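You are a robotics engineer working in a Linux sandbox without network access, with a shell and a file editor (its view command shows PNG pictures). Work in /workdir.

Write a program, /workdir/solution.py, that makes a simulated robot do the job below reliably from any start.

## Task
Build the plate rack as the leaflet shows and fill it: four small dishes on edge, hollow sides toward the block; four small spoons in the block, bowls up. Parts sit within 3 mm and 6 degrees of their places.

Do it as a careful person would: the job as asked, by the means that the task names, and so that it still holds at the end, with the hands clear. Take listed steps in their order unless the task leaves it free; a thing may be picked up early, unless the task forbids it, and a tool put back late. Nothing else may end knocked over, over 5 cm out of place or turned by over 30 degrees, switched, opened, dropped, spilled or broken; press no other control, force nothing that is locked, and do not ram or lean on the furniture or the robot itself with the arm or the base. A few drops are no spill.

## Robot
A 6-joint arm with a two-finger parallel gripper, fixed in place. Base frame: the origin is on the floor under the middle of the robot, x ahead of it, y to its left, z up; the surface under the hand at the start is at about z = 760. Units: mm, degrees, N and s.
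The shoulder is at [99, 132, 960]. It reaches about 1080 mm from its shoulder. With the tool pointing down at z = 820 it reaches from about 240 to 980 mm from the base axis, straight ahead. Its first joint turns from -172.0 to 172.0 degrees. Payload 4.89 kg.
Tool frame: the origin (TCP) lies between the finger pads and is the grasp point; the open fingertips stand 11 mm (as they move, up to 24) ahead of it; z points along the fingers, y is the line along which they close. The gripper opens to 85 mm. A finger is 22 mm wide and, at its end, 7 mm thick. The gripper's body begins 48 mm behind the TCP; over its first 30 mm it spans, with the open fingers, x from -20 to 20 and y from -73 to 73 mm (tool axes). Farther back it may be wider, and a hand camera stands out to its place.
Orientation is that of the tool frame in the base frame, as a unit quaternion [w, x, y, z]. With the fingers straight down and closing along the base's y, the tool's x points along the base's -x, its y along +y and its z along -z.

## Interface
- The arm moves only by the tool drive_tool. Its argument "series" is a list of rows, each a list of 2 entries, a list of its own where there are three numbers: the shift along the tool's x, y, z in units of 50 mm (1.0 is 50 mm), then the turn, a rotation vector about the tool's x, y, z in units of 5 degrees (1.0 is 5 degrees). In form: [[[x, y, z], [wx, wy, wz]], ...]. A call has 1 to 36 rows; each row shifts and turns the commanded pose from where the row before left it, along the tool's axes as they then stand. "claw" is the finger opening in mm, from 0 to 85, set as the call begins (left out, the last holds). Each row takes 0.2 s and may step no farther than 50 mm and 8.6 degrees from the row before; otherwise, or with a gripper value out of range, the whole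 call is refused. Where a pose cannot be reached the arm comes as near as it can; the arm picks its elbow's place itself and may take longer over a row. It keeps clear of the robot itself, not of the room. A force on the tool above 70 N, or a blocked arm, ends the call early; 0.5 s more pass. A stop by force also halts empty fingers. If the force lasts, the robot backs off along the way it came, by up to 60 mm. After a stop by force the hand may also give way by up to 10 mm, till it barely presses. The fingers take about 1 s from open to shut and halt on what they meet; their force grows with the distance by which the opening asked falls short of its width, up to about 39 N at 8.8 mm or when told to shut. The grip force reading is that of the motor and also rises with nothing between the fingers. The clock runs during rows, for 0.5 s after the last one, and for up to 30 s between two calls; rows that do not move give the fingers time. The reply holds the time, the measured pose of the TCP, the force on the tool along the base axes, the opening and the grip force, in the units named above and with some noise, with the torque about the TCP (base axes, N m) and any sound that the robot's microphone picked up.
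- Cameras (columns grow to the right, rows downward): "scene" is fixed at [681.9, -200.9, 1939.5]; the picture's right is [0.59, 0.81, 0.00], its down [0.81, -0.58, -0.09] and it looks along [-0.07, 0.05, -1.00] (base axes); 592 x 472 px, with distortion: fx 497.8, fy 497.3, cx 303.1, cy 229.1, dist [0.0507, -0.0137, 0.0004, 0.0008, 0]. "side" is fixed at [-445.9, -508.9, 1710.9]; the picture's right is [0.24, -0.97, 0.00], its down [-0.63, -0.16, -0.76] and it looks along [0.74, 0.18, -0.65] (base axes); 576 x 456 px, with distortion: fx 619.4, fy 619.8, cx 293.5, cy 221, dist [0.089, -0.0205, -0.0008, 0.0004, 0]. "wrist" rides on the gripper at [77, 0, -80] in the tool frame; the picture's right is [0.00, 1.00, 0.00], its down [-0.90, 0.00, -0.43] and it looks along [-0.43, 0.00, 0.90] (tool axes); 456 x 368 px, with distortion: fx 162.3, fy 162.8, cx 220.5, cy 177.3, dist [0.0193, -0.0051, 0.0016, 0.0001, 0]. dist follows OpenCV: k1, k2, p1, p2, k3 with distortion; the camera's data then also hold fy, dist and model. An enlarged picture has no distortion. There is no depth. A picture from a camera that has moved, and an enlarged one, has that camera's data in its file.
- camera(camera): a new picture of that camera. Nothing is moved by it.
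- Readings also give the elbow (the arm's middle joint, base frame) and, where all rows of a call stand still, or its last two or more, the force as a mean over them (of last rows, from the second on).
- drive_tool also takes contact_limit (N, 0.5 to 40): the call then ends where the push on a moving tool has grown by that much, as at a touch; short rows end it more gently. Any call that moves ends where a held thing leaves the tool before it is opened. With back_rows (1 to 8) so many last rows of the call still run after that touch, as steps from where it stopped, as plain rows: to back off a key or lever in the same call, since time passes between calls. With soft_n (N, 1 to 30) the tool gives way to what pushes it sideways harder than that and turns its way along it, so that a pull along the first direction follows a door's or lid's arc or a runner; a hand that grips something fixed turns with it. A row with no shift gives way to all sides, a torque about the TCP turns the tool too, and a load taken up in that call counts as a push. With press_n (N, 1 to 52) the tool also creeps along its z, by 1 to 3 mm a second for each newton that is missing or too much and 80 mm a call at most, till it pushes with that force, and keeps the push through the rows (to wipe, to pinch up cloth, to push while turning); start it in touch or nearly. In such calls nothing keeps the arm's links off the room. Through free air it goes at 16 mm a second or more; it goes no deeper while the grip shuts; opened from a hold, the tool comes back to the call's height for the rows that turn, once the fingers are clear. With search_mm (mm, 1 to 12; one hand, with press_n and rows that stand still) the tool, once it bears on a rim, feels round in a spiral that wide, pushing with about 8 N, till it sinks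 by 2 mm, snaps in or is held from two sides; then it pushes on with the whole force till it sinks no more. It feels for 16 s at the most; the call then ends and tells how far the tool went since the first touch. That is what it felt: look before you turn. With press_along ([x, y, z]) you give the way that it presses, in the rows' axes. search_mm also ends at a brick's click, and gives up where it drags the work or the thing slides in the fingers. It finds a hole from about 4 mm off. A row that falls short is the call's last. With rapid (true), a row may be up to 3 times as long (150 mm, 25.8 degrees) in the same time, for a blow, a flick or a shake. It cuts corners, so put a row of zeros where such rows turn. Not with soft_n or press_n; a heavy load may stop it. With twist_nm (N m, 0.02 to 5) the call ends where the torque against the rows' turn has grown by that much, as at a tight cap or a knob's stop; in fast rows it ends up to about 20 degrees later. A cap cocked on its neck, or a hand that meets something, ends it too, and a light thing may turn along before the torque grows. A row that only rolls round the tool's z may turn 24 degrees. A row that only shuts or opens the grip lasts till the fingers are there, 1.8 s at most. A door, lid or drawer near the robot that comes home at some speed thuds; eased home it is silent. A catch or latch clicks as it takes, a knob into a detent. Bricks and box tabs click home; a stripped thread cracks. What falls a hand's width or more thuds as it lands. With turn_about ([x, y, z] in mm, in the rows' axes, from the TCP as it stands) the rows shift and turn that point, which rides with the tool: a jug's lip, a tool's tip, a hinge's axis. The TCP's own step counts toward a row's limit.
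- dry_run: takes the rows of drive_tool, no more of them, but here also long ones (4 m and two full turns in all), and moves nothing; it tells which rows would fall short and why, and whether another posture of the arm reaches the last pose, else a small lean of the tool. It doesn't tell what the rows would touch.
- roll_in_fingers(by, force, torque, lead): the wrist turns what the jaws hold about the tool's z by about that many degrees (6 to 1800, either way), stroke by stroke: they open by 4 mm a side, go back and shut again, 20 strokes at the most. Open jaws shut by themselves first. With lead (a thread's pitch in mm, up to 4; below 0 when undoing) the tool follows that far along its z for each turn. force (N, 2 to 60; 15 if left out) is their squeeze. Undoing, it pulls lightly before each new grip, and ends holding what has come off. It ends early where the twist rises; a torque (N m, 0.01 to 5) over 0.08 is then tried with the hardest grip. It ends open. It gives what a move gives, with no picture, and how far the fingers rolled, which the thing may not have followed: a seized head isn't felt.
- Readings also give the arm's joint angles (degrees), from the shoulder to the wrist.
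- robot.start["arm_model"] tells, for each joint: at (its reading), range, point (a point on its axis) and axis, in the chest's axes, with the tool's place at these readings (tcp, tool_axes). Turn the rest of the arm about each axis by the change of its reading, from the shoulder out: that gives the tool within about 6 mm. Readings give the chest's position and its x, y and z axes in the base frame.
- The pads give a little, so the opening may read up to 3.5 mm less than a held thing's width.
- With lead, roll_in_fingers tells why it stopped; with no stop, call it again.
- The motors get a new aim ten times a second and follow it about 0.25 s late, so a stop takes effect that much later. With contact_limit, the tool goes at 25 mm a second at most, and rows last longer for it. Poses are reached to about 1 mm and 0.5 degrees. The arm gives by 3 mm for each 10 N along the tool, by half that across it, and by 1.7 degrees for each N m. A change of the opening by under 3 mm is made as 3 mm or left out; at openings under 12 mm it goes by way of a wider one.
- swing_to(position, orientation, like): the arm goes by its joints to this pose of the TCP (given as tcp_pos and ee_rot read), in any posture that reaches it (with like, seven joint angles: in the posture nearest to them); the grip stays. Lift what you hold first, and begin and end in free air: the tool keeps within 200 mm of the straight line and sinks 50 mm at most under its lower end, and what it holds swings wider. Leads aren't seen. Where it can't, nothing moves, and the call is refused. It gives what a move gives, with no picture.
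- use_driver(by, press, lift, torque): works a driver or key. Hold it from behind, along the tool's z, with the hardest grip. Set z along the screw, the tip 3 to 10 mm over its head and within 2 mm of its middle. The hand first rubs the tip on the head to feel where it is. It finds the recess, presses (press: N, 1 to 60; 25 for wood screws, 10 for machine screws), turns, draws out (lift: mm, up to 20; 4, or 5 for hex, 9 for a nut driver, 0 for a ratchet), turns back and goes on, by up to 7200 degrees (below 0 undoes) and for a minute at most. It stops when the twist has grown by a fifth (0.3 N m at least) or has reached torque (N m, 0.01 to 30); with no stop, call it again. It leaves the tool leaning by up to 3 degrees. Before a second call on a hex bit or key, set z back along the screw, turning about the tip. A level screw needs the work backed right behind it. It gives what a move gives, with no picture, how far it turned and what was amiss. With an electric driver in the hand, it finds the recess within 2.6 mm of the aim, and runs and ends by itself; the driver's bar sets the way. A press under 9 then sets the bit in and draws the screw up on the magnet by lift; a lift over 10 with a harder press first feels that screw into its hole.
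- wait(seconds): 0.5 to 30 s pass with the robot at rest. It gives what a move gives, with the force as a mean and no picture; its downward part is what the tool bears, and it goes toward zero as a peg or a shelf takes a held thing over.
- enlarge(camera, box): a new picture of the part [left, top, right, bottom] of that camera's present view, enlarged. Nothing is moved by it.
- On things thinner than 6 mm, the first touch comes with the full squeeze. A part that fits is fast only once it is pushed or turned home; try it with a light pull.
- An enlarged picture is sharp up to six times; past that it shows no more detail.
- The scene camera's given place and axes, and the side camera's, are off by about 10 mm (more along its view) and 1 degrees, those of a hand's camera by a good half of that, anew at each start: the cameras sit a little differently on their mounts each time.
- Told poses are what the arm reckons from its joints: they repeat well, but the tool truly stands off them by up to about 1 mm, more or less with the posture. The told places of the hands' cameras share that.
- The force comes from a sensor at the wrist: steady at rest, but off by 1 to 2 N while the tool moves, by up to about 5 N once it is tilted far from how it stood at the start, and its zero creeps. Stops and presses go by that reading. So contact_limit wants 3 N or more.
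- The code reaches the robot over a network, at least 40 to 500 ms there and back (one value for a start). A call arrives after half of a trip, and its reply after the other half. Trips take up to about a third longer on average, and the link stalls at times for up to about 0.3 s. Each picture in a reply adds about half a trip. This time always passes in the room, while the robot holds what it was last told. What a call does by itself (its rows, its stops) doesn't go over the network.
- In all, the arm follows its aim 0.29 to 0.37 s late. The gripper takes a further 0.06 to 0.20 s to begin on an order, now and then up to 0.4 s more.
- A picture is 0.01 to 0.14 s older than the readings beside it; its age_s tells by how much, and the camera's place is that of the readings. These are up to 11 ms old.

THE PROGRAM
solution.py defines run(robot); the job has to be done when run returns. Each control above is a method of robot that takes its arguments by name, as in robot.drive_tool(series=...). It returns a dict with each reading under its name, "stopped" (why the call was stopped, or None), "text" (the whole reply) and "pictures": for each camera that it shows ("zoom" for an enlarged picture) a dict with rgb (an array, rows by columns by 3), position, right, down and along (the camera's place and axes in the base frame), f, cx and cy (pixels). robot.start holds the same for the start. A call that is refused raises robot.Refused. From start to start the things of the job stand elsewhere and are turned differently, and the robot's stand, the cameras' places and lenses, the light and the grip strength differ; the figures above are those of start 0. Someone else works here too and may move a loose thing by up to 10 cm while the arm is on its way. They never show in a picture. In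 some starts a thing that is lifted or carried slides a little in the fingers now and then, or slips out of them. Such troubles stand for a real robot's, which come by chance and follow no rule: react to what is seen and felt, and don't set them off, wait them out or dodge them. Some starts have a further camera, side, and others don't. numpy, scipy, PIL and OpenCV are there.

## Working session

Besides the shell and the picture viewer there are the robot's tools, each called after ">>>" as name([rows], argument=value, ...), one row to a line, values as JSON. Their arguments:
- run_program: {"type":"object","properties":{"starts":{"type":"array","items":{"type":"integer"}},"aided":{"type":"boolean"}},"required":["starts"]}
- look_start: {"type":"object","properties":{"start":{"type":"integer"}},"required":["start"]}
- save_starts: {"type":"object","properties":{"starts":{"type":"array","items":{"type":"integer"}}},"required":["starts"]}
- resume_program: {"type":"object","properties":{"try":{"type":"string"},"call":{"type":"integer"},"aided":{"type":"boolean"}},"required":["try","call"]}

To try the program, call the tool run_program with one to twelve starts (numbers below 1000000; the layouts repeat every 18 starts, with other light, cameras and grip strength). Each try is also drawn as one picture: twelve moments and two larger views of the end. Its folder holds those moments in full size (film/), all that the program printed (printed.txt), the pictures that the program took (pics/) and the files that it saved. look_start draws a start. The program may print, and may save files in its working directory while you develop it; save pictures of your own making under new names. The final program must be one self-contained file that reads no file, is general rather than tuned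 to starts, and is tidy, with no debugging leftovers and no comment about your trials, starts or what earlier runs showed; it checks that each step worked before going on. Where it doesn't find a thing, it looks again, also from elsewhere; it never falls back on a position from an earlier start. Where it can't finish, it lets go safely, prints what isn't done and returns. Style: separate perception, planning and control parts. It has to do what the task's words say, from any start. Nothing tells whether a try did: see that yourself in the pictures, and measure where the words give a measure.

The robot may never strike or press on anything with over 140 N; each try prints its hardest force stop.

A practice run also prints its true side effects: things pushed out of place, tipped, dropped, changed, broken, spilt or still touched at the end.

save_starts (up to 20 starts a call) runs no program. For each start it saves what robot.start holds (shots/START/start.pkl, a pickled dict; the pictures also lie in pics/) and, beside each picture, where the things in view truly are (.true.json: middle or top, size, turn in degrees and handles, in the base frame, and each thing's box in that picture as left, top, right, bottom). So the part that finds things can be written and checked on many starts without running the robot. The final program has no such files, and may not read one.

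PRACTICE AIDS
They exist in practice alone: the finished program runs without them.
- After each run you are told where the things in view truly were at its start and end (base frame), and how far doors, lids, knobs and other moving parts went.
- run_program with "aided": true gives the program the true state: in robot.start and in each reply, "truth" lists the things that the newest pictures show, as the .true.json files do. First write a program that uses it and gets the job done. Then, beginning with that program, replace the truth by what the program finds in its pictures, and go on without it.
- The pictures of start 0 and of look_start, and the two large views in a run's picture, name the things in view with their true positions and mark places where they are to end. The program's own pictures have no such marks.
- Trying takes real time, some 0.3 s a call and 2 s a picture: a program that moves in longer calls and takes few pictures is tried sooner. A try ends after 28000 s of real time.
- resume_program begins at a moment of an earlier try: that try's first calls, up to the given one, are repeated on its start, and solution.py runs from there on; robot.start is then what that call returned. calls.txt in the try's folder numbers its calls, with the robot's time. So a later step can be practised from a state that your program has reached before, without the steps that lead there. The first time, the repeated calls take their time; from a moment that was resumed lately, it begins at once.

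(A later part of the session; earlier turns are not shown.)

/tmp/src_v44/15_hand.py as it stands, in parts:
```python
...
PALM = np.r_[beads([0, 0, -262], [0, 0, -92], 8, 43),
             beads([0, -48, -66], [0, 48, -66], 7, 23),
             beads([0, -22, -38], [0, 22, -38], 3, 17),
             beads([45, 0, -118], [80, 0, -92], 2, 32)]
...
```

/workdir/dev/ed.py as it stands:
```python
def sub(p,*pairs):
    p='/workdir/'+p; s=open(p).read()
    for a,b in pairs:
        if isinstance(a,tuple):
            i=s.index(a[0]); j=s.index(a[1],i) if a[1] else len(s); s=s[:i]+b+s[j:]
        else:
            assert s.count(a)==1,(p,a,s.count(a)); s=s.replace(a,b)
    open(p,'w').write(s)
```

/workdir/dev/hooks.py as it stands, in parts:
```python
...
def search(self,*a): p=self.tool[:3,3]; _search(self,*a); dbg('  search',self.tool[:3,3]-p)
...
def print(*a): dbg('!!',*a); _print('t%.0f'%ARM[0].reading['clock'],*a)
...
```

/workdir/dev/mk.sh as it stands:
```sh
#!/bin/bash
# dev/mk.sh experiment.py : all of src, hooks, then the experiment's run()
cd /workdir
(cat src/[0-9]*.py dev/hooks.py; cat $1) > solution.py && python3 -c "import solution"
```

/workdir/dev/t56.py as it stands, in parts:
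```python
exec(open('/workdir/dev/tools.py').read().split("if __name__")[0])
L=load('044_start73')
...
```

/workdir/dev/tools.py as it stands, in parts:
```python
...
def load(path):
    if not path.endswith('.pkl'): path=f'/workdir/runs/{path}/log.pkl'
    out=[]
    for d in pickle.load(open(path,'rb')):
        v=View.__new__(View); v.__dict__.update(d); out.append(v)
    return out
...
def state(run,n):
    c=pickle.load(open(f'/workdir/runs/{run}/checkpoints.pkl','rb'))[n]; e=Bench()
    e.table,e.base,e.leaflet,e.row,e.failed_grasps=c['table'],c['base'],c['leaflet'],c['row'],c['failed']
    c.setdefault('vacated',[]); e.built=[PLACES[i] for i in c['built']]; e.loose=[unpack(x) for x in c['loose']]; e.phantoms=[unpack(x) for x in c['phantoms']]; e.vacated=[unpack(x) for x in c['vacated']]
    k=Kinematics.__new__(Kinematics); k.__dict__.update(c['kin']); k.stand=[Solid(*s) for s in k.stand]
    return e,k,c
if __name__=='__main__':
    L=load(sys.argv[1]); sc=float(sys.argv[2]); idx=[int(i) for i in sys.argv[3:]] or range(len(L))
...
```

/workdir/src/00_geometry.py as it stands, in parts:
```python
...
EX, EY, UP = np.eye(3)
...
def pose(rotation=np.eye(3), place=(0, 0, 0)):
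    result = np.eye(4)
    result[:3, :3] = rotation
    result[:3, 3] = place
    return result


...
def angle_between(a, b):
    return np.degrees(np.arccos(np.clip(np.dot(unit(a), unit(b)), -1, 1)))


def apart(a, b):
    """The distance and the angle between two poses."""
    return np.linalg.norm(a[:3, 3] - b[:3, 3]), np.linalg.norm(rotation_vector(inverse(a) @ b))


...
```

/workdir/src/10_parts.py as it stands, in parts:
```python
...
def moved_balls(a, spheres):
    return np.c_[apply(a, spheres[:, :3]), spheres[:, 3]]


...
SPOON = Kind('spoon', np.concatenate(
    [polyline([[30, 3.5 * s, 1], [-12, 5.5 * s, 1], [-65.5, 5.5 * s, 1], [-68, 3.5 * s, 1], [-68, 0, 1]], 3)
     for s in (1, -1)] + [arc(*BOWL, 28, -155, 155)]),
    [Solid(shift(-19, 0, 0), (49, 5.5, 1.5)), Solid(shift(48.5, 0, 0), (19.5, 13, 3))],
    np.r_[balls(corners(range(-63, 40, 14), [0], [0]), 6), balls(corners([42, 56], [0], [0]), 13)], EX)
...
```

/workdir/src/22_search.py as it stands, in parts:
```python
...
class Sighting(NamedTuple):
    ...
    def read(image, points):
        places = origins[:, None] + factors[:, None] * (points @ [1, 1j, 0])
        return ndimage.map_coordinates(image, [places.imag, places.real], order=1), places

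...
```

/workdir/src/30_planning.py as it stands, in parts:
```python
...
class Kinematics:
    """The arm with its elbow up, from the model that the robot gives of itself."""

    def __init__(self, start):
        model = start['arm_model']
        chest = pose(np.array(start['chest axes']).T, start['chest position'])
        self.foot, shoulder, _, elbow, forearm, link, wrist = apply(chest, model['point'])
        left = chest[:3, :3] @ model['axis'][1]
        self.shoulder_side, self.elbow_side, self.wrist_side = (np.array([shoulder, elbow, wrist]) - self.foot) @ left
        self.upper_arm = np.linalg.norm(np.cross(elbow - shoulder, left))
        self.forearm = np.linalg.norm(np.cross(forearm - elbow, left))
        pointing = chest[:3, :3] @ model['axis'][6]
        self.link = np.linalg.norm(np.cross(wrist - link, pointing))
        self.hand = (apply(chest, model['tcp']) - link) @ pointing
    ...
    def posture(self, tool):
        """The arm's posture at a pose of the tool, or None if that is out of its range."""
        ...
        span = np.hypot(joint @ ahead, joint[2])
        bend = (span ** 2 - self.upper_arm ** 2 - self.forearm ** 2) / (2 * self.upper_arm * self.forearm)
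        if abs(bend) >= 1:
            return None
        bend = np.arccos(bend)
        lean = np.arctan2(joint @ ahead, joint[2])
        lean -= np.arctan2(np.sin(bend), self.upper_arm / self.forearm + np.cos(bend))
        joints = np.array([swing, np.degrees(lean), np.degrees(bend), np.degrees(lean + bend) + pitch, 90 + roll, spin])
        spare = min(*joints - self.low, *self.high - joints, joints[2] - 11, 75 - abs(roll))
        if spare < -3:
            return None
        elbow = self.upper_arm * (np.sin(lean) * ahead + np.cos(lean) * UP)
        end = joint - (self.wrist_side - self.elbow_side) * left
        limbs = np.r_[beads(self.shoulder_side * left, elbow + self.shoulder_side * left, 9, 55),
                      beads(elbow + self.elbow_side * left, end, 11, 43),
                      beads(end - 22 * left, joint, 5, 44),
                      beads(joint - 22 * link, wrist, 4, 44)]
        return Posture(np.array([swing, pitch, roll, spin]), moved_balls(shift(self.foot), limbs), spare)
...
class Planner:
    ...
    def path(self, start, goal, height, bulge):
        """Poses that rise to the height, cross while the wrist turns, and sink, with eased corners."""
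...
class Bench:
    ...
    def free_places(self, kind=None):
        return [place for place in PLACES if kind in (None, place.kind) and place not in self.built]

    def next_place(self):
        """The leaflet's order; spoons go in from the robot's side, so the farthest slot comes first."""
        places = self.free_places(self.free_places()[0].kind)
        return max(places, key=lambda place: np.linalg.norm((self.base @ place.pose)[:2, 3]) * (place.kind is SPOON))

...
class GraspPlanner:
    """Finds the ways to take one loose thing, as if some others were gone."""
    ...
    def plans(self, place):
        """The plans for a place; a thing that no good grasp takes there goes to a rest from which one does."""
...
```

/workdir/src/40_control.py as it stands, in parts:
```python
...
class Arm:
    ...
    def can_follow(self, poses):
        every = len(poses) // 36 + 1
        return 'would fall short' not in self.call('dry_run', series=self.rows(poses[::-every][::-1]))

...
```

```bash
cd /workdir; cat > dev/t57.py <<'E'
exec(open('/workdir/dev/tools.py').read().split("if __name__")[0])
import re
from collections import Counter
O=pickle.load(open('/workdir/runs/047_start66/out.pkl','rb')); e,k,c=state('046_start84',0)
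print(Counter(re.sub(r'[-\d., \[\]]+',' ',o[2])[:70] for o in O))
Q=np.array([o[1] for o in O]); bad=np.array(['would fall' in o[2] for o in O]); body=np.array(['robot\'s body' in o[2] for o in O])
m=np.minimum.reduce([Q[:,1],8*(Q[:,0]-4),Q[:,3],Q[:,4]])
for lo in range(-8,40,6): s=(m>=lo)&(m<lo+6); print(lo,s.sum(),bad[s].sum())
print('bad with roomy model:')
for o,mm in sorted(zip(O,m),key=lambda x:-x[1]):
    if 'would fall' in o[2] and mm>0:
        p=k.posture(o[0]); B=np.r_[p.limbs[16:],moved_balls(o[0],PALM)]; j=int(o[1][2])-16; rel=B[j,:3]-k.foot
        print('%.0f'%mm,np.array(o[1]).round(1),'r %.0f z %.0f'%(np.hypot(*rel[:2]),rel[2]),p.angles.round(),re.search(r'\((.*?);',o[2]).group(1)[:50])
E
python3 dev/t57.py | head -70
```

```text
Counter({'every row is in reach': 296, "would fall short: row (row : the arm would meet the robot's body; shor": 122, 'would fall short: row (row : joint at its end ( is at the shoulder); s': 2})
-8 49 48
-2 47 40
4 43 17
10 50 9
16 47 2
22 48 2
28 69 4
34 67 2
bad with roomy model:
38 [  9.3  37.8  20.  112.5  60. ] r 130 z 128 [-123.    1.   51.   47.] row 26: the arm would meet the robot's body
37 [16.2 37.4 21.  87.7 92.3] r 210 z -94 [-62.  49.  28. -20.] row 20: the arm would meet the robot's body
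33 [ 20.4  94.3  48.   32.8 137.9] r 198 z 50 [-145.  -25.   40.  -91.] row 20: the arm would meet the robot's body
30 [  7.8  53.2  20.  102.1  60.7] r 169 z -31 [-113.   34.   36.  -80.] row 23: the arm would meet the robot's body
30 [ 7.7 57.7 20.  54.4 59. ] r 29 z 172 [-80.   7.  15. 167.] row 24: joint 6 at its end (1 is at the shoulder)
28 [  7.5  36.1  18.  110.4  49.9] r 149 z 90 [-118.  -33.   46.   43.] row 26: the arm would meet the robot's body
26 [13.2 90.2 20.  26.3 92.2] r 44 z 204 [-76.  -8.  30.  52.] row 27: the arm would meet the robot's body
23 [  6.9  25.8  20.  112.8  41.7] r 138 z 91 [-125.   15.   52.  -50.] row 16: the arm would meet the robot's body
21 [ 7.8 50.  20.  20.5 62. ] r 52 z 164 [-146.  -17.   35. -148.] row 14: the arm would meet the robot's body
17 [ 9.6 44.1 20.  17.1 73.2] r 105 z 151 [-130.  -36.   31.  -96.] row 24: the arm would meet the robot's body
15 [ 14.8  62.2  48.   15.5 102.6] r 166 z 22 [-111.  -17.   27.  -79.] row 23: the arm would meet the robot's body
15 [ 6.8 46.6 20.  14.7 56.6] r 40 z 160 [-140.  -14.   43.  -88.] row 29: the arm would meet the robot's body
15 [ 6.2 44.2 20.  14.5 53.2] r 33 z 158 [-97. -11.  48. -82.] row 31: the arm would meet the robot's body
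14 [ 7.3 42.7 20.  14.2 58.6] r 63 z 157 [-133.  -20.   33.  -88.] row 25: the arm would meet the robot's body
14 [ 5.7 39.8 20.  73.  40.9] r 37 z 154 [-139.   16.   45.  -72.] row 25: the arm would meet the robot's body
12 [ 5.5 34.5 20.  68.2 37.2] r 49 z 148 [-132.   18.   37.  -57.] row 29: the arm would meet the robot's body
12 [  5.4  84.   20.   57.3 100. ] r 82 z 197 [-110.  -28.   46.  170.] row 28: joint 6 at its end (1 is at the shoulder)
11 [  5.3  25.6  18.  110.5  33.6] r 140 z 79 [-122.   17.   46.  -47.] row 17: the arm would meet the robot's body
10 [ 19.2  82.5  48.   10.4 133.5] r 187 z 42 [-139.  -28.   39.  -97.] row 27: the arm would meet the robot's body
10 [ 14.8  61.1  48.    9.7 105.3] r 165 z -25 [-108.  -45.   29.  -94.] row 25: the arm would meet the robot's body
9 [ 5.2 28.9 20.  46.9 33.5] r 58 z 143 [-51.  22.  11. -13.] row 29: the arm would meet the robot's body
9 [ 5.2 36.9 20.  99.  42.5] r 153 z -20 [-109.   31.   26.  -35.] row 29: the arm would meet the robot's body
8 [11.  73.3 48.   7.8 80. ] r 177 z 23 [-122.   -2.   34.  -77.] row 27: the arm would meet the robot's body
8 [ 5.  35.9 20.  27.6 37.1] r 30 z 150 [-67.  14.   8. -47.] row 23: the arm would meet the robot's body
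8 [ 5.  22.  20.  54.9 15.9] r 138 z -66 [-21.  51.  -6. -19.] row 31: the arm would meet the robot's body
7 [ 4.9 15.3 20.  39.7 40.2] r 83 z 128 [-87. -19.  42. -78.] row 28: the arm would meet the robot's body
7 [ 4.9 20.2 20.  49.5 40.4] r 72 z 134 [-144.  -15.   48.  -85.] row 24: the arm would meet the robot's body
7 [ 4.9 34.  20.  40.6 37.8] r 35 z 148 [-123.    7.   22. -116.] row 16: the arm would meet the robot's body
6 [ 5.4 17.7 20.   6.3 50.5] r 85 z 130 [-95. -41.  34. -99.] row 25: the arm would meet the robot's body
6 [ 4.8 33.  20.  70.  34.3] r 37 z 147 [-85.  16.  24.  51.] row 25: the arm would meet the robot's body
5 [ 4.7 30.9 20.  56.9 31. ] r 42 z 145 [-69.  24.  15. -42.] row 25: the arm would meet the robot's body
5 [ 4.7 12.6 20.  83.8 29.1] r 84 z 125 [-109.   16.    6.  -43.] row 22: the arm would meet the robot's body
5 [  4.6  14.6  18.  108.   28.5] r 123 z 96 [-60. -16.  40. -64.] row 27: the arm would meet the robot's body
4 [ 4.5 10.5 20.  99.7 26.7] r 87 z 122 [-113.   32.   26.  -18.] row 20: the arm would meet the robot's body
4 [ 4.5  8.1 20.  79.1 27.8] r 93 z 118 [-43.  14.   5. -33.] row 24: the arm would meet the robot's body
4 [  4.5  11.1  20.  101.2  30.4] r 126 z 81 [-35.  44.  27. -24.] row 20: the arm would meet the robot's body
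4 [  4.5   7.1  20.  101.9  27.4] r 118 z 92 [-116.    1.   28.  -57.] row 25: the arm would meet the robot's body
4 [ 4.5 11.  20.  54.4 33.7] r 84 z 124 [-94. -10.  40. -71.] row 27: the arm would meet the robot's body
4 [ 4.5  8.2 20.  52.2 33.1] r 91 z 118 [-103.  -11.   23.  -68.] row 22: the arm would meet the robot's body
4 [ 4.5  6.5 20.  68.5 29.3] r 96 z 114 [-84.   1.   7. -47.] row 21: the arm would meet the robot's body
4 [ 4.4  5.3 20.  88.5 26.9] r 102 z 109 [ -92.   12.    6. -154.] row 21: the arm would meet the robot's body
4 [12.4 68.5 48.   3.6 89.8] r 173 z 17 [-124.  -11.   33.  -83.] row 26: the arm would meet the robot's body
3 [ 4.4 11.1 20.  52.1 29.5] r 82 z 124 [-46.   4.   1. -37.] row 24: the arm would meet the robot's body
3 [ 21.1  48.1  48.    3.  143.8] r 152 z 66 [-96. -22.  30. -88.] row 24: the arm would meet the robot's body
3 [ 4.3  4.6 20.  92.5 25.2] r 113 z 96 [-64.  22.  13. -34.] row 25: the arm would meet the robot's body
2 [ 4.3  9.7 20.  93.3 25.4] r 125 z 80 [ -51.    2.   14. -112.] row 25: the arm would meet the robot's body
2 [  4.3   9.5  20.  100.8  28. ] r 124 z 80 [-79.  40.  26. -31.] row 30: the arm would meet the robot's body
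2 [ 4.3  4.3 20.  79.7 25.8] r 99 z 110 [-39.  11.  -3. -29.] row 24: the arm would meet the robot's body
2 [  4.2  89.   20.  108.8 103.6] r 169 z 161 [-119.   -6.   42.  171.] row 29: the arm would meet the robot's body
2 [ 4.2 16.4 18.  68.4 26.4] r 130 z 82 [-69.  18. -19. -22.] row 27: the arm would meet the robot's body
2 [ 4.2  4.3 20.  54.8 31.4] r 97 z 111 [-97. -15.  27. -71.] row 23: the arm would meet the robot's body
2 [ 4.2 20.  18.  84.7 31.1] r 135 z 74 [-82.  36.   1. -28.] row 27: the arm would meet the robot's body
1 [ 4.2 22.2 20.  73.6 32.1] r 138 z -52 [-60.  44.   7. -25.] row 28: the arm would meet the robot's body
1 [ 4.2 29.5 20.  23.9 36.5] r 34 z 143 [-141.   -3.   36.  -78.] row 26: the arm would meet the robot's body
1 [ 4.2  6.7 20.  84.6 29.2] r 120 z 85 [-94.  50.   1. -28.] row 30: the arm would meet the robot's body
1 [ 4.2 15.9 20.  50.5 28.2] r 70 z 130 [-52.   9.   6. -40.] row 23: the arm would meet the robot's body
1 [ 4.1 15.3 18.  91.4 30.8] r 129 z 84 [-72.  40.  11. -28.] row 28: the arm would meet the robot's body
1 [ 4.1  3.5 20.  92.1 26.4] r 112 z 95 [-78.  44.  12. -29.] row 28: the arm would meet the robot's body
1 [ 4.1 25.9 18.  89.3 29.5] r 141 z 60 [-55.  26.   8. -28.] row 25: the arm would meet the robot's body
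1 [ 4.1  4.1 20.  84.  24.4] r 115 z 91 [-87.   5.  -0. -39.] row 21: the arm would meet the robot's body
```

```bash
cd /workdir; python3 - <<'E'
import sys; sys.path.insert(0,'dev')
from ed import sub
sub('src/30_planning.py',
("        spare = min(*joints - self.low, *self.high - joints, joints[2] - 11, 75 - abs(roll))\n",
 "        spare = min(*joints - self.low, *self.high - joints, joints[2] - self.STRETCHED, self.FOLDED - joints[2],\n                    75 - abs(roll))\n"),
('''gives of itself."""

''','''gives of itself."""

    STRETCHED, FOLDED = 11, 162.5   # the elbow's useful range: folded further, the forearm meets the shoulder

'''))
E
cat > dev/t58.py <<'E'
exec(open('/workdir/dev/tools.py').read().split("if __name__")[0])
for run in sorted(glob.glob('/workdir/runs/04[346]_*')):
    run=os.path.basename(run); C=pickle.load(open(f'/workdir/runs/{run}/checkpoints.pkl','rb')); out=[]
    if C[0]['base'][0,3]>560: continue
    for i,c in enumerate(C):
        if c['what']!='pick': continue
        e,k,_=state(run,i); place=e.next_place()
        if place.kind is not SPOON or len(e.free_places())>2: continue
        T=sorted([t for t in e.loose if t.kind is place.kind],key=lambda t:apart(t.pose,e.base)[0])
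        if not T: continue
        P=GraspPlanner(k,e,T[0]).plans(place)
        out.append('%d:'%len(e.free_places())+','.join('%s%d/%.0f'%('d' if p.direct else 'r',angle_between((T[0].pose@p.grasp.tool)[:3,2],-UP),p.merit) for p in P[:4]))
    print(run,*out[:3])
E
python3 dev/t58.py
```

```text
043_start53 2:d49/23,d44/22,d54/7,d59/-1 1:d45/22,d50/3
043_start55 2:d44/23,d49/21,d54/4 1:d49/3,d44/3
043_start56 2:d44/23,d49/20,d54/5,d59/-3 1:d45/-0
043_start57 2:d44/23,d49/21,d54/4 1:d44/22,d49/2
043_start60 2:d49/25,d44/22,d54/11,d59/2 1:d50/8,d45/5
044_start64 2:d49/25,d44/22,d54/12,d59/3 1:d49/11,d44/6
044_start66 2:d49/25,d54/20,d59/11,d44/-1 1:d54/1 1:d53/14,d58/4
044_start71 2:d50/22,d45/22,d55/6,d60/-2 1:d45/22,d50/3
044_start73 2:r26/15,r26/14,r26/12,r26/12 2:r24/5,r24/3,r24/0,r24/-2 2:d44/23,d49/18,d54/2
044_start74 2:d44/23,d49/20,d54/4 2:r6/27,r6/26,r6/25,r6/24 2:r6/25,r6/23,r31/22,r6/22
044_start75 2:d49/9,d44/8,d54/4 1:d44/23,d49/20,d54/4
046_start66 2:d49/25,d54/20,d59/11,d44/-2 1:d53/1 1:d54/14,d59/13
046_start78 2:d49/25,d44/22,d54/13,d59/3 1:d49/11,d44/7
046_start82 2:d49/25,d44/22,d54/13,d59/3 1:d49/11,d44/7
046_start84 2:d49/25,d54/20,d59/11 1:d54/0 1:r1/15,r1/15,r1/14,r1/14
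```

```bash
cd /workdir; bash dev/mk.sh dev/none.py; cp -r src /tmp/src_v48
```

```text
(no output)
```

>>> run_program(starts=[87,88,89,90,91,92,93,94,95,96,97,102])

```text
start 87: the program ran to its end; ended at 1930 s after 1309 calls; force stops 0; side effects: none; picture: runs/048_start87/film.png
truly, at the start (base frame, mm): plate rack base middle [629.0, -259.0, 776.0], turned -136.0 degrees; wire divider middle [500.0, -420.0, 833.0], turned -135.0 degrees; wire divider middle [477.0, -442.0, 833.0], turned -135.0 degrees; wire divider middle [454.0, -465.0, 833.0], turned -135.0 degrees; wire divider middle [432.0, -487.0, 833.0], turned -135.0 degrees; wire divider middle [409.0, -510.0, 833.0], turned -135.0 degrees; small steel dish middle [907.0, 74.0, 777.0], turned 45.0 degrees; small steel dish middle [789.0, -44.0, 777.0], turned 45.0 degrees; small steel dish middle [1071.0, -59.0, 777.0], turned -24.0 degrees; small steel dish middle [907.0, -161.0, 777.0], turned 45.0 degrees; spoon block middle [373.0, -373.0, 798.0], turned -45.0 degrees; small steel spoon middle [354.0, -499.0, 778.0], turned -135.0 degrees; small steel spoon middle [331.0, -522.0, 778.0], turned -135.0 degrees; small steel spoon middle [308.0, -545.0, 778.0], turned -135.0 degrees; small steel spoon middle [286.0, -567.0, 778.0], turned -135.0 degrees; small blue board middle [385.0, -477.0, 771.0], turned -135.0 degrees
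truly, at the end (base frame, mm): plate rack base middle [632.0, -260.0, 776.0], turned -137.0 degrees; wire divider middle [725.0, -173.0, 831.0], turned -137.0 degrees; wire divider middle [703.0, -194.0, 831.0], turned -137.0 degrees; wire divider middle [681.0, -214.0, 831.0], turned -137.0 degrees; wire divider middle [659.0, -235.0, 831.0], turned -137.0 degrees; wire divider middle [635.0, -257.0, 831.0], turned -137.0 degrees; small steel dish middle [694.0, -202.0, 849.0], turned -45.0 degrees; small steel dish middle [650.0, -241.0, 850.0], turned -44.0 degrees; small steel dish middle [716.0, -180.0, 850.0], turned -55.0 degrees; small steel dish middle [674.0, -223.0, 850.0], turned -46.0 degrees; spoon block middle [566.0, -322.0, 810.0], turned 43.0 degrees; small steel spoon middle [599.0, -357.0, 864.0], turned -137.0 degrees; small steel spoon middle [578.0, -336.0, 864.0], turned -137.0 degrees; small steel spoon middle [557.0, -314.0, 864.0], turned -136.0 degrees; small steel spoon middle [537.0, -292.0, 864.0], turned -137.0 degrees; plate rack leaflet middle [732.0, -449.0, 893.0], turned -135.0 degrees
t933 Dish: it is no longer where it was seen.
t1209 Dish: none can be taken.
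t1360 Dish: none can be taken.

start 88: the program ran to its end; ended at 1827 s after 971 calls; force stops 0; side effects: none; picture: runs/048_start88/film.png
truly, at the start (base frame, mm): plate rack base middle [625.0, -332.0, 776.0], turned -134.0 degrees; wire divider middle [500.0, -490.0, 833.0], turned -135.0 degrees; wire divider middle [477.0, -513.0, 833.0], turned -135.0 degrees; wire divider middle [454.0, -536.0, 833.0], turned -135.0 degrees; wire divider middle [432.0, -558.0, 833.0], turned -135.0 degrees; wire divider middle [409.0, -581.0, 833.0], turned -135.0 degrees; small steel dish middle [928.0, 7.0, 777.0], turned 37.0 degrees; small steel dish middle [795.0, -93.0, 777.0], turned 37.0 degrees; small steel dish middle [1028.0, -126.0, 777.0], turned 37.0 degrees; small steel dish middle [954.0, -294.0, 775.0], turned -147.0 degrees; spoon block middle [373.0, -443.0, 798.0], turned -45.0 degrees; small steel spoon middle [354.0, -570.0, 778.0], turned -135.0 degrees; small steel spoon middle [331.0, -593.0, 778.0], turned -135.0 degrees; small steel spoon middle [308.0, -615.0, 778.0], turned -135.0 degrees; small steel spoon middle [286.0, -638.0, 778.0], turned -135.0 degrees; small blue board middle [385.0, -548.0, 771.0], turned -135.0 degrees
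truly, at the end (base frame, mm): plate rack base middle [625.0, -333.0, 776.0], turned -134.0 degrees; wire divider middle [715.0, -241.0, 831.0], turned -134.0 degrees; wire divider middle [694.0, -263.0, 831.0], turned -134.0 degrees; wire divider middle [673.0, -284.0, 831.0], turned -134.0 degrees; wire divider middle [652.0, -306.0, 831.0], turned -134.0 degrees; wire divider middle [629.0, -329.0, 831.0], turned -135.0 degrees; small steel dish middle [708.0, -251.0, 850.0], turned -42.0 degrees; small steel dish middle [644.0, -314.0, 849.0], turned -42.0 degrees; small steel dish middle [685.0, -270.0, 850.0], turned -46.0 degrees; small steel dish middle [665.0, -292.0, 849.0], turned 138.0 degrees; spoon block middle [562.0, -397.0, 810.0], turned 46.0 degrees; small steel spoon middle [595.0, -429.0, 864.0], turned -134.0 degrees; small steel spoon middle [575.0, -410.0, 864.0], turned -134.0 degrees; small steel spoon middle [551.0, -386.0, 864.0], turned -134.0 degrees; small steel spoon middle [532.0, -369.0, 864.0], turned -134.0 degrees; plate rack leaflet middle [732.0, -520.0, 893.0], turned -135.0 degrees

start 89: the program ran to its end; ended at 1586 s after 1044 calls; force stops 0; side effects: none; picture: runs/048_start89/film.png
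truly, at the start (base frame, mm): plate rack base middle [538.0, -295.0, 776.0], turned -133.0 degrees; wire divider middle [394.0, -455.0, 833.0], turned -135.0 degrees; wire divider middle [371.0, -478.0, 833.0], turned -135.0 degrees; wire divider middle [348.0, -500.0, 833.0], turned -135.0 degrees; wire divider middle [326.0, -523.0, 833.0], turned -135.0 degrees; wire divider middle [303.0, -545.0, 833.0], turned -135.0 degrees; small steel dish middle [799.0, 35.0, 777.0], turned 46.0 degrees; small steel dish middle [685.0, -85.0, 777.0], turned 46.0 degrees; small steel dish middle [1003.0, -38.0, 776.0], turned -98.0 degrees; small steel dish middle [805.0, -200.0, 777.0], turned 46.0 degrees; spoon block middle [266.0, -408.0, 798.0], turned -45.0 degrees; small steel spoon middle [247.0, -535.0, 778.0], turned -135.0 degrees; small steel spoon middle [225.0, -557.0, 778.0], turned -135.0 degrees; small steel spoon middle [202.0, -580.0, 778.0], turned -135.0 degrees; small steel spoon middle [180.0, -603.0, 778.0], turned -135.0 degrees; large blue board middle [802.0, -82.0, 764.0], turned -134.0 degrees
truly, at the end (base frame, mm): plate rack base middle [539.0, -293.0, 776.0], turned -134.0 degrees; wire divider middle [627.0, -201.0, 831.0], turned -134.0 degrees; wire divider middle [606.0, -223.0, 831.0], turned -134.0 degrees; wire divider middle [586.0, -244.0, 831.0], turned -134.0 degrees; wire divider middle [565.0, -266.0, 831.0], turned -134.0 degrees; wire divider middle [542.0, -290.0, 831.0], turned -134.0 degrees; small steel dish middle [597.0, -229.0, 850.0], turned -41.0 degrees; small steel dish middle [556.0, -273.0, 849.0], turned -40.0 degrees; small steel dish middle [617.0, -208.0, 850.0], turned 137.0 degrees; small steel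 dish middle [577.0, -253.0, 849.0], turned -35.0 degrees; spoon block middle [476.0, -359.0, 810.0], turned 47.0 degrees; small steel spoon middle [511.0, -392.0, 864.0], turned -133.0 degrees; small steel spoon middle [490.0, -371.0, 864.0], turned -133.0 degrees; small steel spoon middle [468.0, -351.0, 864.0], turned -133.0 degrees; small steel spoon middle [443.0, -327.0, 864.0], turned -133.0 degrees; plate rack leaflet middle [632.0, -482.0, 893.0], turned -135.0 degrees

start 90: the program ran to its end; ended at 1807 s after 1111 calls; force stops 0; side effects: none; picture: runs/048_start90/film.png
truly, at the start (base frame, mm): plate rack base middle [606.0, -216.0, 776.0], turned -131.0 degrees; wire divider middle [464.0, -384.0, 833.0], turned -135.0 degrees; wire divider middle [442.0, -407.0, 833.0], turned -135.0 degrees; wire divider middle [419.0, -429.0, 833.0], turned -135.0 degrees; wire divider middle [396.0, -452.0, 833.0], turned -135.0 degrees; wire divider middle [374.0, -475.0, 833.0], turned -135.0 degrees; small steel dish middle [868.0, 112.0, 777.0], turned 47.0 degrees; small steel dish middle [755.0, -10.0, 777.0], turned 47.0 degrees; small steel dish middle [1042.0, 26.0, 777.0], turned 57.0 degrees; small steel dish middle [877.0, -122.0, 777.0], turned 47.0 degrees; spoon block middle [386.0, -321.0, 798.0], turned -48.0 degrees; small steel spoon middle [318.0, -464.0, 778.0], turned -135.0 degrees; small steel spoon middle [296.0, -487.0, 778.0], turned -135.0 degrees; small steel spoon middle [273.0, -509.0, 778.0], turned -135.0 degrees; small steel spoon middle [250.0, -532.0, 778.0], turned -135.0 degrees; small blue board middle [350.0, -442.0, 771.0], turned -135.0 degrees
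truly, at the end (base frame, mm): plate rack base middle [606.0, -216.0, 776.0], turned -132.0 degrees; wire divider middle [691.0, -120.0, 831.0], turned -132.0 degrees; wire divider middle [672.0, -143.0, 831.0], turned -132.0 degrees; wire divider middle [652.0, -165.0, 831.0], turned -132.0 degrees; wire divider middle [632.0, -187.0, 831.0], turned -132.0 degrees; wire divider middle [610.0, -212.0, 831.0], turned -132.0 degrees; small steel dish middle [663.0, -150.0, 850.0], turned -39.0 degrees; small steel dish middle [623.0, -195.0, 849.0], turned -39.0 degrees; small steel dish middle [682.0, -127.0, 850.0], turned -41.0 degrees; small steel dish middle [644.0, -174.0, 849.0], turned -39.0 degrees; spoon block middle [547.0, -283.0, 810.0], turned 49.0 degrees; small steel spoon middle [580.0, -313.0, 864.0], turned -130.0 degrees; small steel spoon middle [560.0, -295.0, 864.0], turned -131.0 degrees; small steel spoon middle [536.0, -273.0, 864.0], turned -131.0 degrees; small steel spoon middle [516.0, -255.0, 864.0], turned -131.0 degrees; plate rack leaflet middle [696.0, -413.0, 893.0], turned -135.0 degrees
t1182 Dish: the arm was stopped: stopped in row 33: the held thing left the tool; the commanded pose is now the measured one.

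start 91: the program ran to its end; ended at 2055 s after 1247 calls; force stops 0; side effects: none; picture: runs/048_start91/film.png
truly, at the start (base frame, mm): plate rack base middle [533.0, -216.0, 776.0], turned -138.0 degrees; wire divider middle [394.0, -384.0, 833.0], turned -135.0 degrees; wire divider middle [371.0, -407.0, 833.0], turned -135.0 degrees; wire divider middle [348.0, -429.0, 833.0], turned -135.0 degrees; wire divider middle [326.0, -452.0, 833.0], turned -135.0 degrees; wire divider middle [303.0, -475.0, 833.0], turned -135.0 degrees; small steel dish middle [800.0, 118.0, 777.0], turned 54.0 degrees; small steel dish middle [702.0, -15.0, 777.0], turned 54.0 degrees; small steel dish middle [995.0, 7.0, 777.0], turned 132.0 degrees; small steel dish middle [836.0, -114.0, 777.0], turned 54.0 degrees; spoon block middle [267.0, -337.0, 798.0], turned -45.0 degrees; small steel spoon middle [248.0, -464.0, 778.0], turned -135.0 degrees; small steel spoon middle [225.0, -487.0, 778.0], turned -135.0 degrees; small steel spoon middle [202.0, -509.0, 778.0], turned -135.0 degrees; small steel spoon middle [180.0, -532.0, 778.0], turned -135.0 degrees; plate rack leaflet middle [626.0, -413.0, 893.0], turned -135.0 degrees
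truly, at the end (base frame, mm): plate rack base middle [534.0, -216.0, 776.0], turned -138.0 degrees; wire divider middle [629.0, -131.0, 831.0], turned -138.0 degrees; wire divider middle [607.0, -151.0, 831.0], turned -138.0 degrees; wire divider middle [585.0, -171.0, 831.0], turned -138.0 degrees; wire divider middle [562.0, -191.0, 831.0], turned -138.0 degrees; wire divider middle [537.0, -212.0, 831.0], turned -138.0 degrees; small steel dish middle [598.0, -159.0, 849.0], turned -48.0 degrees; small steel dish middle [553.0, -198.0, 849.0], turned -44.0 degrees; small steel dish middle [621.0, -139.0, 849.0], turned -49.0 degrees; small steel dish middle [578.0, -180.0, 850.0], turned -40.0 degrees; spoon block middle [467.0, -276.0, 810.0], turned 42.0 degrees; small steel spoon middle [499.0, -311.0, 864.0], turned -138.0 degrees; small steel spoon middle [478.0, -289.0, 864.0], turned -138.0 degrees; small steel spoon middle [459.0, -267.0, 864.0], turned -138.0 degrees; small steel spoon middle [438.0, -244.0, 864.0], turned -139.0 degrees; plate rack leaflet middle [638.0, -420.0, 893.0], turned -138.0 degrees
t226 Divider: the arm was stopped: stopped in row 25: the held thing left the tool; the commanded pose is now the measured one.
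t1256 Dish: it is no longer where it was seen.

start 92: the program ran to its end; ended at 2370 s after 1336 calls; force stops 0; side effects: none; picture: runs/048_start92/film.png
truly, at the start (base frame, mm): plate rack base middle [526.0, -202.0, 776.0], turned -144.0 degrees; wire divider middle [394.0, -384.0, 833.0], turned -135.0 degrees; wire divider middle [371.0, -407.0, 833.0], turned -135.0 degrees; wire divider middle [348.0, -430.0, 833.0], turned -135.0 degrees; wire divider middle [326.0, -452.0, 833.0], turned -135.0 degrees; wire divider middle [303.0, -475.0, 833.0], turned -135.0 degrees; small steel dish middle [801.0, 117.0, 777.0], turned 45.0 degrees; small steel dish middle [683.0, 0.0, 777.0], turned 45.0 degrees; small steel dish middle [1005.0, 10.0, 777.0], turned -126.0 degrees; small steel dish middle [859.0, -168.0, 777.0], turned 48.0 degrees; spoon block middle [267.0, -337.0, 798.0], turned -45.0 degrees; small steel spoon middle [247.0, -464.0, 778.0], turned -135.0 degrees; small steel spoon middle [225.0, -487.0, 778.0], turned -135.0 degrees; small steel spoon middle [202.0, -509.0, 778.0], turned -135.0 degrees; small steel spoon middle [180.0, -532.0, 778.0], turned -135.0 degrees; large blue board middle [801.0, 0.0, 764.0], turned -135.0 degrees
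truly, at the end (base frame, mm): plate rack base middle [532.0, -204.0, 776.0], turned -145.0 degrees; wire divider middle [636.0, -129.0, 831.0], turned -145.0 degrees; wire divider middle [612.0, -147.0, 831.0], turned -145.0 degrees; wire divider middle [588.0, -164.0, 831.0], turned -145.0 degrees; wire divider middle [563.0, -182.0, 831.0], turned -145.0 degrees; wire divider middle [536.0, -201.0, 831.0], turned -145.0 degrees; small steel dish middle [602.0, -154.0, 849.0], turned -53.0 degrees; small steel dish middle [553.0, -187.0, 850.0], turned -51.0 degrees; small steel dish middle [627.0, -136.0, 849.0], turned 125.0 degrees; small steel dish middle [578.0, -170.0, 849.0], turned -52.0 degrees; spoon block middle [459.0, -256.0, 810.0], turned 35.0 degrees; small steel spoon middle [486.0, -295.0, 864.0], turned -145.0 degrees; small steel spoon middle [470.0, -270.0, 864.0], turned -145.0 degrees; small steel spoon middle [453.0, -246.0, 864.0], turned -144.0 degrees; small steel spoon middle [434.0, -222.0, 864.0], turned -145.0 degrees; large blue board middle [799.0, 1.0, 764.0], turned -134.0 degrees
t1647 Spoon: the arm was stopped: stopped in row 26: the held thing left the tool; the commanded pose is now the measured one.
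t1849 Spoon: the fingers met something beside it.

start 93: the program ran to its end; ended at 1595 s after 953 calls; force stops 0; side effects: none; picture: runs/048_start93/film.png
truly, at the start (base frame, mm): plate rack base middle [544.0, -233.0, 776.0], turned -135.0 degrees; wire divider middle [394.0, -384.0, 833.0], turned -135.0 degrees; wire divider middle [371.0, -407.0, 833.0], turned -135.0 degrees; wire divider middle [348.0, -430.0, 833.0], turned -135.0 degrees; wire divider middle [326.0, -452.0, 833.0], turned -135.0 degrees; wire divider middle [303.0, -475.0, 833.0], turned -135.0 degrees; small steel dish middle [811.0, 118.0, 777.0], turned 46.0 degrees; small steel dish middle [696.0, -1.0, 777.0], turned 46.0 degrees; small steel dish middle [986.0, -35.0, 777.0], turned -113.0 degrees; small steel dish middle [838.0, -145.0, 777.0], turned 53.0 degrees; spoon block middle [341.0, -253.0, 796.0], turned -66.0 degrees; small steel spoon middle [247.0, -464.0, 778.0], turned -135.0 degrees; small steel spoon middle [225.0, -487.0, 778.0], turned -135.0 degrees; small steel spoon middle [202.0, -509.0, 778.0], turned -135.0 degrees; small steel spoon middle [180.0, -532.0, 778.0], turned -135.0 degrees; large blue board middle [813.0, 1.0, 764.0], turned -134.0 degrees
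truly, at the end (base frame, mm): plate rack base middle [551.0, -230.0, 776.0], turned -135.0 degrees; wire divider middle [640.0, -139.0, 831.0], turned -135.0 degrees; wire divider middle [619.0, -161.0, 831.0], turned -135.0 degrees; wire divider middle [598.0, -182.0, 831.0], turned -135.0 degrees; wire divider middle [577.0, -203.0, 831.0], turned -135.0 degrees; wire divider middle [554.0, -227.0, 831.0], turned -135.0 degrees; small steel dish middle [611.0, -169.0, 849.0], turned -43.0 degrees; small steel dish middle [567.0, -210.0, 850.0], turned -41.0 degrees; small steel dish middle [631.0, -146.0, 849.0], turned 137.0 degrees; small steel dish middle [588.0, -189.0, 849.0], turned -38.0 degrees; spoon block middle [488.0, -295.0, 810.0], turned -134.0 degrees; small steel spoon middle [521.0, -328.0, 864.0], turned -134.0 degrees; small steel spoon middle [501.0, -307.0, 864.0], turned -134.0 degrees; small steel spoon middle [478.0, -286.0, 864.0], turned -134.0 degrees; small steel spoon middle [457.0, -265.0, 864.0], turned -134.0 degrees; plate rack leaflet middle [625.0, -414.0, 893.0], turned -135.0 degrees

start 94: the program ran to its end; ended at 1722 s after 1092 calls; force stops 0; side effects: none; picture: runs/048_start94/film.png
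truly, at the start (base frame, mm): plate rack base middle [651.0, -339.0, 776.0], turned -135.0 degrees; wire divider middle [500.0, -490.0, 833.0], turned -135.0 degrees; wire divider middle [477.0, -513.0, 833.0], turned -135.0 degrees; wire divider middle [454.0, -536.0, 833.0], turned -135.0 degrees; wire divider middle [432.0, -558.0, 833.0], turned -135.0 degrees; wire divider middle [409.0, -581.0, 833.0], turned -135.0 degrees; small steel dish middle [926.0, 21.0, 777.0], turned 43.0 degrees; small steel dish middle [804.0, -92.0, 777.0], turned 43.0 degrees; small steel dish middle [1085.0, -74.0, 777.0], turned -145.0 degrees; small steel dish middle [957.0, -231.0, 777.0], turned 52.0 degrees; spoon block middle [491.0, -296.0, 790.0], turned 101.0 degrees; small steel spoon middle [354.0, -570.0, 778.0], turned -135.0 degrees; small steel spoon middle [331.0, -593.0, 778.0], turned -135.0 degrees; small steel spoon middle [308.0, -615.0, 778.0], turned -135.0 degrees; small steel spoon middle [286.0, -638.0, 778.0], turned -135.0 degrees; small blue board middle [385.0, -548.0, 771.0], turned -135.0 degrees
truly, at the end (base frame, mm): plate rack base middle [650.0, -339.0, 776.0], turned -135.0 degrees; wire divider middle [742.0, -250.0, 831.0], turned -135.0 degrees; wire divider middle [720.0, -271.0, 831.0], turned -135.0 degrees; wire divider middle [699.0, -292.0, 831.0], turned -135.0 degrees; wire divider middle [678.0, -313.0, 831.0], turned -135.0 degrees; wire divider middle [654.0, -336.0, 831.0], turned -136.0 degrees; small steel dish middle [713.0, -280.0, 850.0], turned -43.0 degrees; small steel dish middle [667.0, -320.0, 849.0], turned -41.0 degrees; small steel dish middle [732.0, -257.0, 849.0], turned 134.0 degrees; small steel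 dish middle [689.0, -298.0, 850.0], turned -44.0 degrees; spoon block middle [587.0, -403.0, 810.0], turned 44.0 degrees; small steel spoon middle [619.0, -437.0, 864.0], turned -135.0 degrees; small steel spoon middle [600.0, -415.0, 864.0], turned -135.0 degrees; small steel spoon middle [575.0, -392.0, 864.0], turned -136.0 degrees; small steel spoon middle [558.0, -374.0, 864.0], turned -136.0 degrees; plate rack leaflet middle [732.0, -520.0, 893.0], turned -135.0 degrees
t1008 Dish: it is not in the fingers as it should be.

start 95: the program ran to its end; ended at 1700 s after 1043 calls; force stops 0; side effects: none; picture: runs/048_start95/film.png
truly, at the start (base frame, mm): plate rack base middle [643.0, -330.0, 776.0], turned -137.0 degrees; wire divider middle [500.0, -490.0, 833.0], turned -135.0 degrees; wire divider middle [477.0, -513.0, 833.0], turned -135.0 degrees; wire divider middle [454.0, -536.0, 833.0], turned -135.0 degrees; wire divider middle [432.0, -558.0, 833.0], turned -135.0 degrees; wire divider middle [409.0, -581.0, 833.0], turned -135.0 degrees; small steel dish middle [929.0, 10.0, 777.0], turned 46.0 degrees; small steel dish middle [814.0, -109.0, 777.0], turned 46.0 degrees; small steel dish middle [1048.0, -105.0, 777.0], turned 46.0 degrees; small steel dish middle [984.0, -290.0, 776.0], turned -141.0 degrees; spoon block middle [381.0, -417.0, 798.0], turned 162.0 degrees; small steel spoon middle [353.0, -570.0, 778.0], turned -135.0 degrees; small steel spoon middle [331.0, -593.0, 778.0], turned -135.0 degrees; small steel spoon middle [308.0, -615.0, 778.0], turned -135.0 degrees; small steel spoon middle [286.0, -638.0, 778.0], turned -135.0 degrees; plate rack leaflet middle [732.0, -520.0, 893.0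], turned -135.0 degrees
truly, at the end (base frame, mm): plate rack base middle [644.0, -330.0, 776.0], turned -137.0 degrees; wire divider middle [738.0, -244.0, 831.0], turned -137.0 degrees; wire divider middle [716.0, -264.0, 831.0], turned -137.0 degrees; wire divider middle [694.0, -284.0, 831.0], turned -137.0 degrees; wire divider middle [672.0, -305.0, 831.0], turned -137.0 degrees; wire divider middle [646.0, -328.0, 831.0], turned -137.0 degrees; small steel dish middle [707.0, -271.0, 849.0], turned -44.0 degrees; small steel dish middle [665.0, -314.0, 850.0], turned -43.0 degrees; small steel dish middle [728.0, -250.0, 850.0], turned -47.0 degrees; small steel dish middle [684.0, -290.0, 850.0], turned 134.0 degrees; spoon block middle [578.0, -391.0, 810.0], turned -137.0 degrees; small steel spoon middle [609.0, -426.0, 864.0], turned -137.0 degrees; small steel spoon middle [589.0, -404.0, 864.0], turned -137.0 degrees; small steel spoon middle [566.0, -379.0, 864.0], turned -137.0 degrees; small steel spoon middle [549.0, -361.0, 864.0], turned -137.0 degrees; plate rack leaflet middle [732.0, -520.0, 893.0], turned -135.0 degrees

start 96: the program ran to its end; ended at 1514 s after 954 calls; force stops 0; side effects: none; picture: runs/048_start96/film.png
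truly, at the start (base frame, mm): plate rack base middle [509.0, -269.0, 776.0], turned -135.0 degrees; wire divider middle [358.0, -420.0, 833.0], turned -135.0 degrees; wire divider middle [336.0, -442.0, 833.0], turned -135.0 degrees; wire divider middle [313.0, -465.0, 833.0], turned -135.0 degrees; wire divider middle [290.0, -487.0, 833.0], turned -135.0 degrees; wire divider middle [268.0, -510.0, 833.0], turned -135.0 degrees; small steel dish middle [765.0, 74.0, 777.0], turned 45.0 degrees; small steel dish middle [648.0, -44.0, 777.0], turned 45.0 degrees; small steel dish middle [938.0, -47.0, 777.0], turned 80.0 degrees; small steel dish middle [798.0, -208.0, 777.0], turned -124.0 degrees; spoon block middle [344.0, -240.0, 790.0], turned 110.0 degrees; small steel spoon middle [212.0, -499.0, 778.0], turned -135.0 degrees; small steel spoon middle [190.0, -522.0, 778.0], turned -135.0 degrees; small steel spoon middle [167.0, -545.0, 778.0], turned -135.0 degrees; small steel spoon middle [144.0, -567.0, 778.0], turned -135.0 degrees; plate rack leaflet middle [590.0, -449.0, 893.0], turned -135.0 degrees
truly, at the end (base frame, mm): plate rack base middle [509.0, -269.0, 776.0], turned -135.0 degrees; wire divider middle [600.0, -178.0, 831.0], turned -135.0 degrees; wire divider middle [579.0, -200.0, 831.0], turned -135.0 degrees; wire divider middle [557.0, -221.0, 831.0], turned -135.0 degrees; wire divider middle [536.0, -242.0, 831.0], turned -135.0 degrees; wire divider middle [513.0, -265.0, 831.0], turned -135.0 degrees; small steel dish middle [570.0, -208.0, 849.0], turned -43.0 degrees; small steel dish middle [527.0, -249.0, 850.0], turned -42.0 degrees; small steel dish middle [590.0, -185.0, 850.0], turned -42.0 degrees; small steel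 dish middle [549.0, -229.0, 849.0], turned 141.0 degrees; spoon block middle [445.0, -332.0, 810.0], turned 45.0 degrees; small steel spoon middle [480.0, -367.0, 864.0], turned -135.0 degrees; small steel spoon middle [456.0, -342.0, 864.0], turned -135.0 degrees; small steel spoon middle [437.0, -323.0, 864.0], turned -135.0 degrees; small steel spoon middle [416.0, -303.0, 864.0], turned -135.0 degrees; plate rack leaflet middle [590.0, -449.0, 893.0], turned -135.0 degrees

start 97: the program ran to its end; ended at 2985 s after 1968 calls; force stops 0; side effects: none; picture: runs/048_start97/film.png
truly, at the start (base frame, mm): plate rack base middle [580.0, -269.0, 776.0], turned -135.0 degrees; wire divider middle [429.0, -420.0, 833.0], turned -135.0 degrees; wire divider middle [406.0, -442.0, 833.0], turned -135.0 degrees; wire divider middle [384.0, -465.0, 833.0], turned -135.0 degrees; wire divider middle [361.0, -487.0, 833.0], turned -135.0 degrees; wire divider middle [338.0, -510.0, 833.0], turned -135.0 degrees; small steel dish middle [852.0, 81.0, 777.0], turned 40.0 degrees; small steel dish middle [724.0, -25.0, 777.0], turned 40.0 degrees; small steel dish middle [1025.0, -77.0, 777.0], turned -34.0 degrees; small steel dish middle [831.0, -152.0, 777.0], turned 40.0 degrees; spoon block middle [315.0, -332.0, 798.0], turned -64.0 degrees; small steel spoon middle [283.0, -499.0, 778.0], turned -135.0 degrees; small steel spoon middle [260.0, -522.0, 778.0], turned -135.0 degrees; small steel spoon middle [238.0, -545.0, 778.0], turned -135.0 degrees; small steel spoon middle [215.0, -567.0, 778.0], turned -135.0 degrees; small blue board middle [315.0, -477.0, 771.0], turned -135.0 degrees
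truly, at the end (base frame, mm): plate rack base middle [581.0, -270.0, 776.0], turned -136.0 degrees; wire divider middle [672.0, -181.0, 831.0], turned -136.0 degrees; wire divider middle [651.0, -202.0, 831.0], turned -136.0 degrees; wire divider middle [629.0, -222.0, 831.0], turned -136.0 degrees; wire divider middle [608.0, -244.0, 831.0], turned -136.0 degrees; wire divider middle [584.0, -267.0, 831.0], turned -136.0 degrees; small steel dish middle [644.0, -211.0, 850.0], turned -46.0 degrees; small steel dish middle [623.0, -232.0, 850.0], turned -43.0 degrees; small steel dish middle [663.0, -187.0, 850.0], turned -79.0 degrees; small steel dish middle [599.0, -251.0, 849.0], turned -39.0 degrees; spoon block middle [517.0, -333.0, 810.0], turned 44.0 degrees; small steel spoon middle [548.0, -364.0, 864.0], turned -136.0 degrees; small steel spoon middle [531.0, -346.0, 864.0], turned -136.0 degrees; small steel spoon middle [508.0, -325.0, 864.0], turned -136.0 degrees; small steel spoon middle [488.0, -303.0, 864.0], turned -136.0 degrees; plate rack leaflet middle [661.0, -449.0, 893.0], turned -135.0 degrees
t1073 Dish: the arm was stopped: stopped in row 27: the held thing left the tool; the commanded pose is now the measured one.
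t1364 Dish: the arm was stopped: stopped in row 14: the held thing left the tool; the commanded pose is now the measured one.
t1545 Dish: no way was found to carry it.
t1764 Spoon: the arm was stopped: stopped in row 25: the held thing left the tool; the commanded pose is now the measured one.
t1928 Spoon: the fingers met something beside it.
t2378 Spoon: the arm was stopped: stopped in row 8: the held thing left the tool; the commanded pose is now the measured one.
t2564 Spoon: the arm was stopped: stopped in row 7: the held thing left the tool; the commanded pose is now the measured one.
t2734 Spoon: the arm was stopped: stopped in row 6: the held thing left the tool; the commanded pose is now the measured one.

start 102: the program ran to its end; ended at 1683 s after 1035 calls; force stops 0; side effects: none; picture: runs/048_start102/film.png
truly, at the start (base frame, mm): plate rack base middle [452.0, -272.0, 776.0], turned -130.0 degrees; wire divider middle [323.0, -455.0, 833.0], turned -135.0 degrees; wire divider middle [300.0, -478.0, 833.0], turned -135.0 degrees; wire divider middle [278.0, -500.0, 833.0], turned -135.0 degrees; wire divider middle [255.0, -523.0, 833.0], turned -135.0 degrees; wire divider middle [232.0, -545.0, 833.0], turned -135.0 degrees; small steel dish middle [767.0, 39.0, 777.0], turned 44.0 degrees; small steel dish middle [647.0, -76.0, 777.0], turned 44.0 degrees; small steel dish middle [890.0, -91.0, 777.0], turned 44.0 degrees; small steel dish middle [762.0, -195.0, 777.0], turned 44.0 degrees; spoon block middle [216.0, -383.0, 798.0], turned -36.0 degrees; small steel spoon middle [177.0, -535.0, 778.0], turned -135.0 degrees; small steel spoon middle [154.0, -557.0, 778.0], turned -135.0 degrees; small steel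 spoon middle [132.0, -580.0, 778.0], turned -135.0 degrees; small steel spoon middle [109.0, -603.0, 778.0], turned -135.0 degrees; plate rack leaflet middle [574.0, -472.0, 893.0], turned -135.0 degrees
truly, at the end (base frame, mm): plate rack base middle [455.0, -270.0, 776.0], turned -130.0 degrees; wire divider middle [538.0, -173.0, 831.0], turned -130.0 degrees; wire divider middle [519.0, -196.0, 831.0], turned -130.0 degrees; wire divider middle [499.0, -218.0, 831.0], turned -130.0 degrees; wire divider middle [480.0, -241.0, 831.0], turned -130.0 degrees; wire divider middle [458.0, -266.0, 831.0], turned -131.0 degrees; small steel dish middle [511.0, -204.0, 849.0], turned -39.0 degrees; small steel dish middle [471.0, -248.0, 850.0], turned -38.0 degrees; small steel dish middle [529.0, -179.0, 850.0], turned -38.0 degrees; small steel dish middle [492.0, -227.0, 849.0], turned -34.0 degrees; spoon block middle [397.0, -339.0, 810.0], turned 50.0 degrees; small steel spoon middle [432.0, -369.0, 864.0], turned -130.0 degrees; small steel spoon middle [410.0, -351.0, 864.0], turned -130.0 degrees; small steel spoon middle [387.0, -332.0, 864.0], turned -130.0 degrees; small steel spoon middle [363.0, -311.0, 864.0], turned -130.0 degrees; plate rack leaflet middle [574.0, -472.0, 893.0], turned -135.0 degrees
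```

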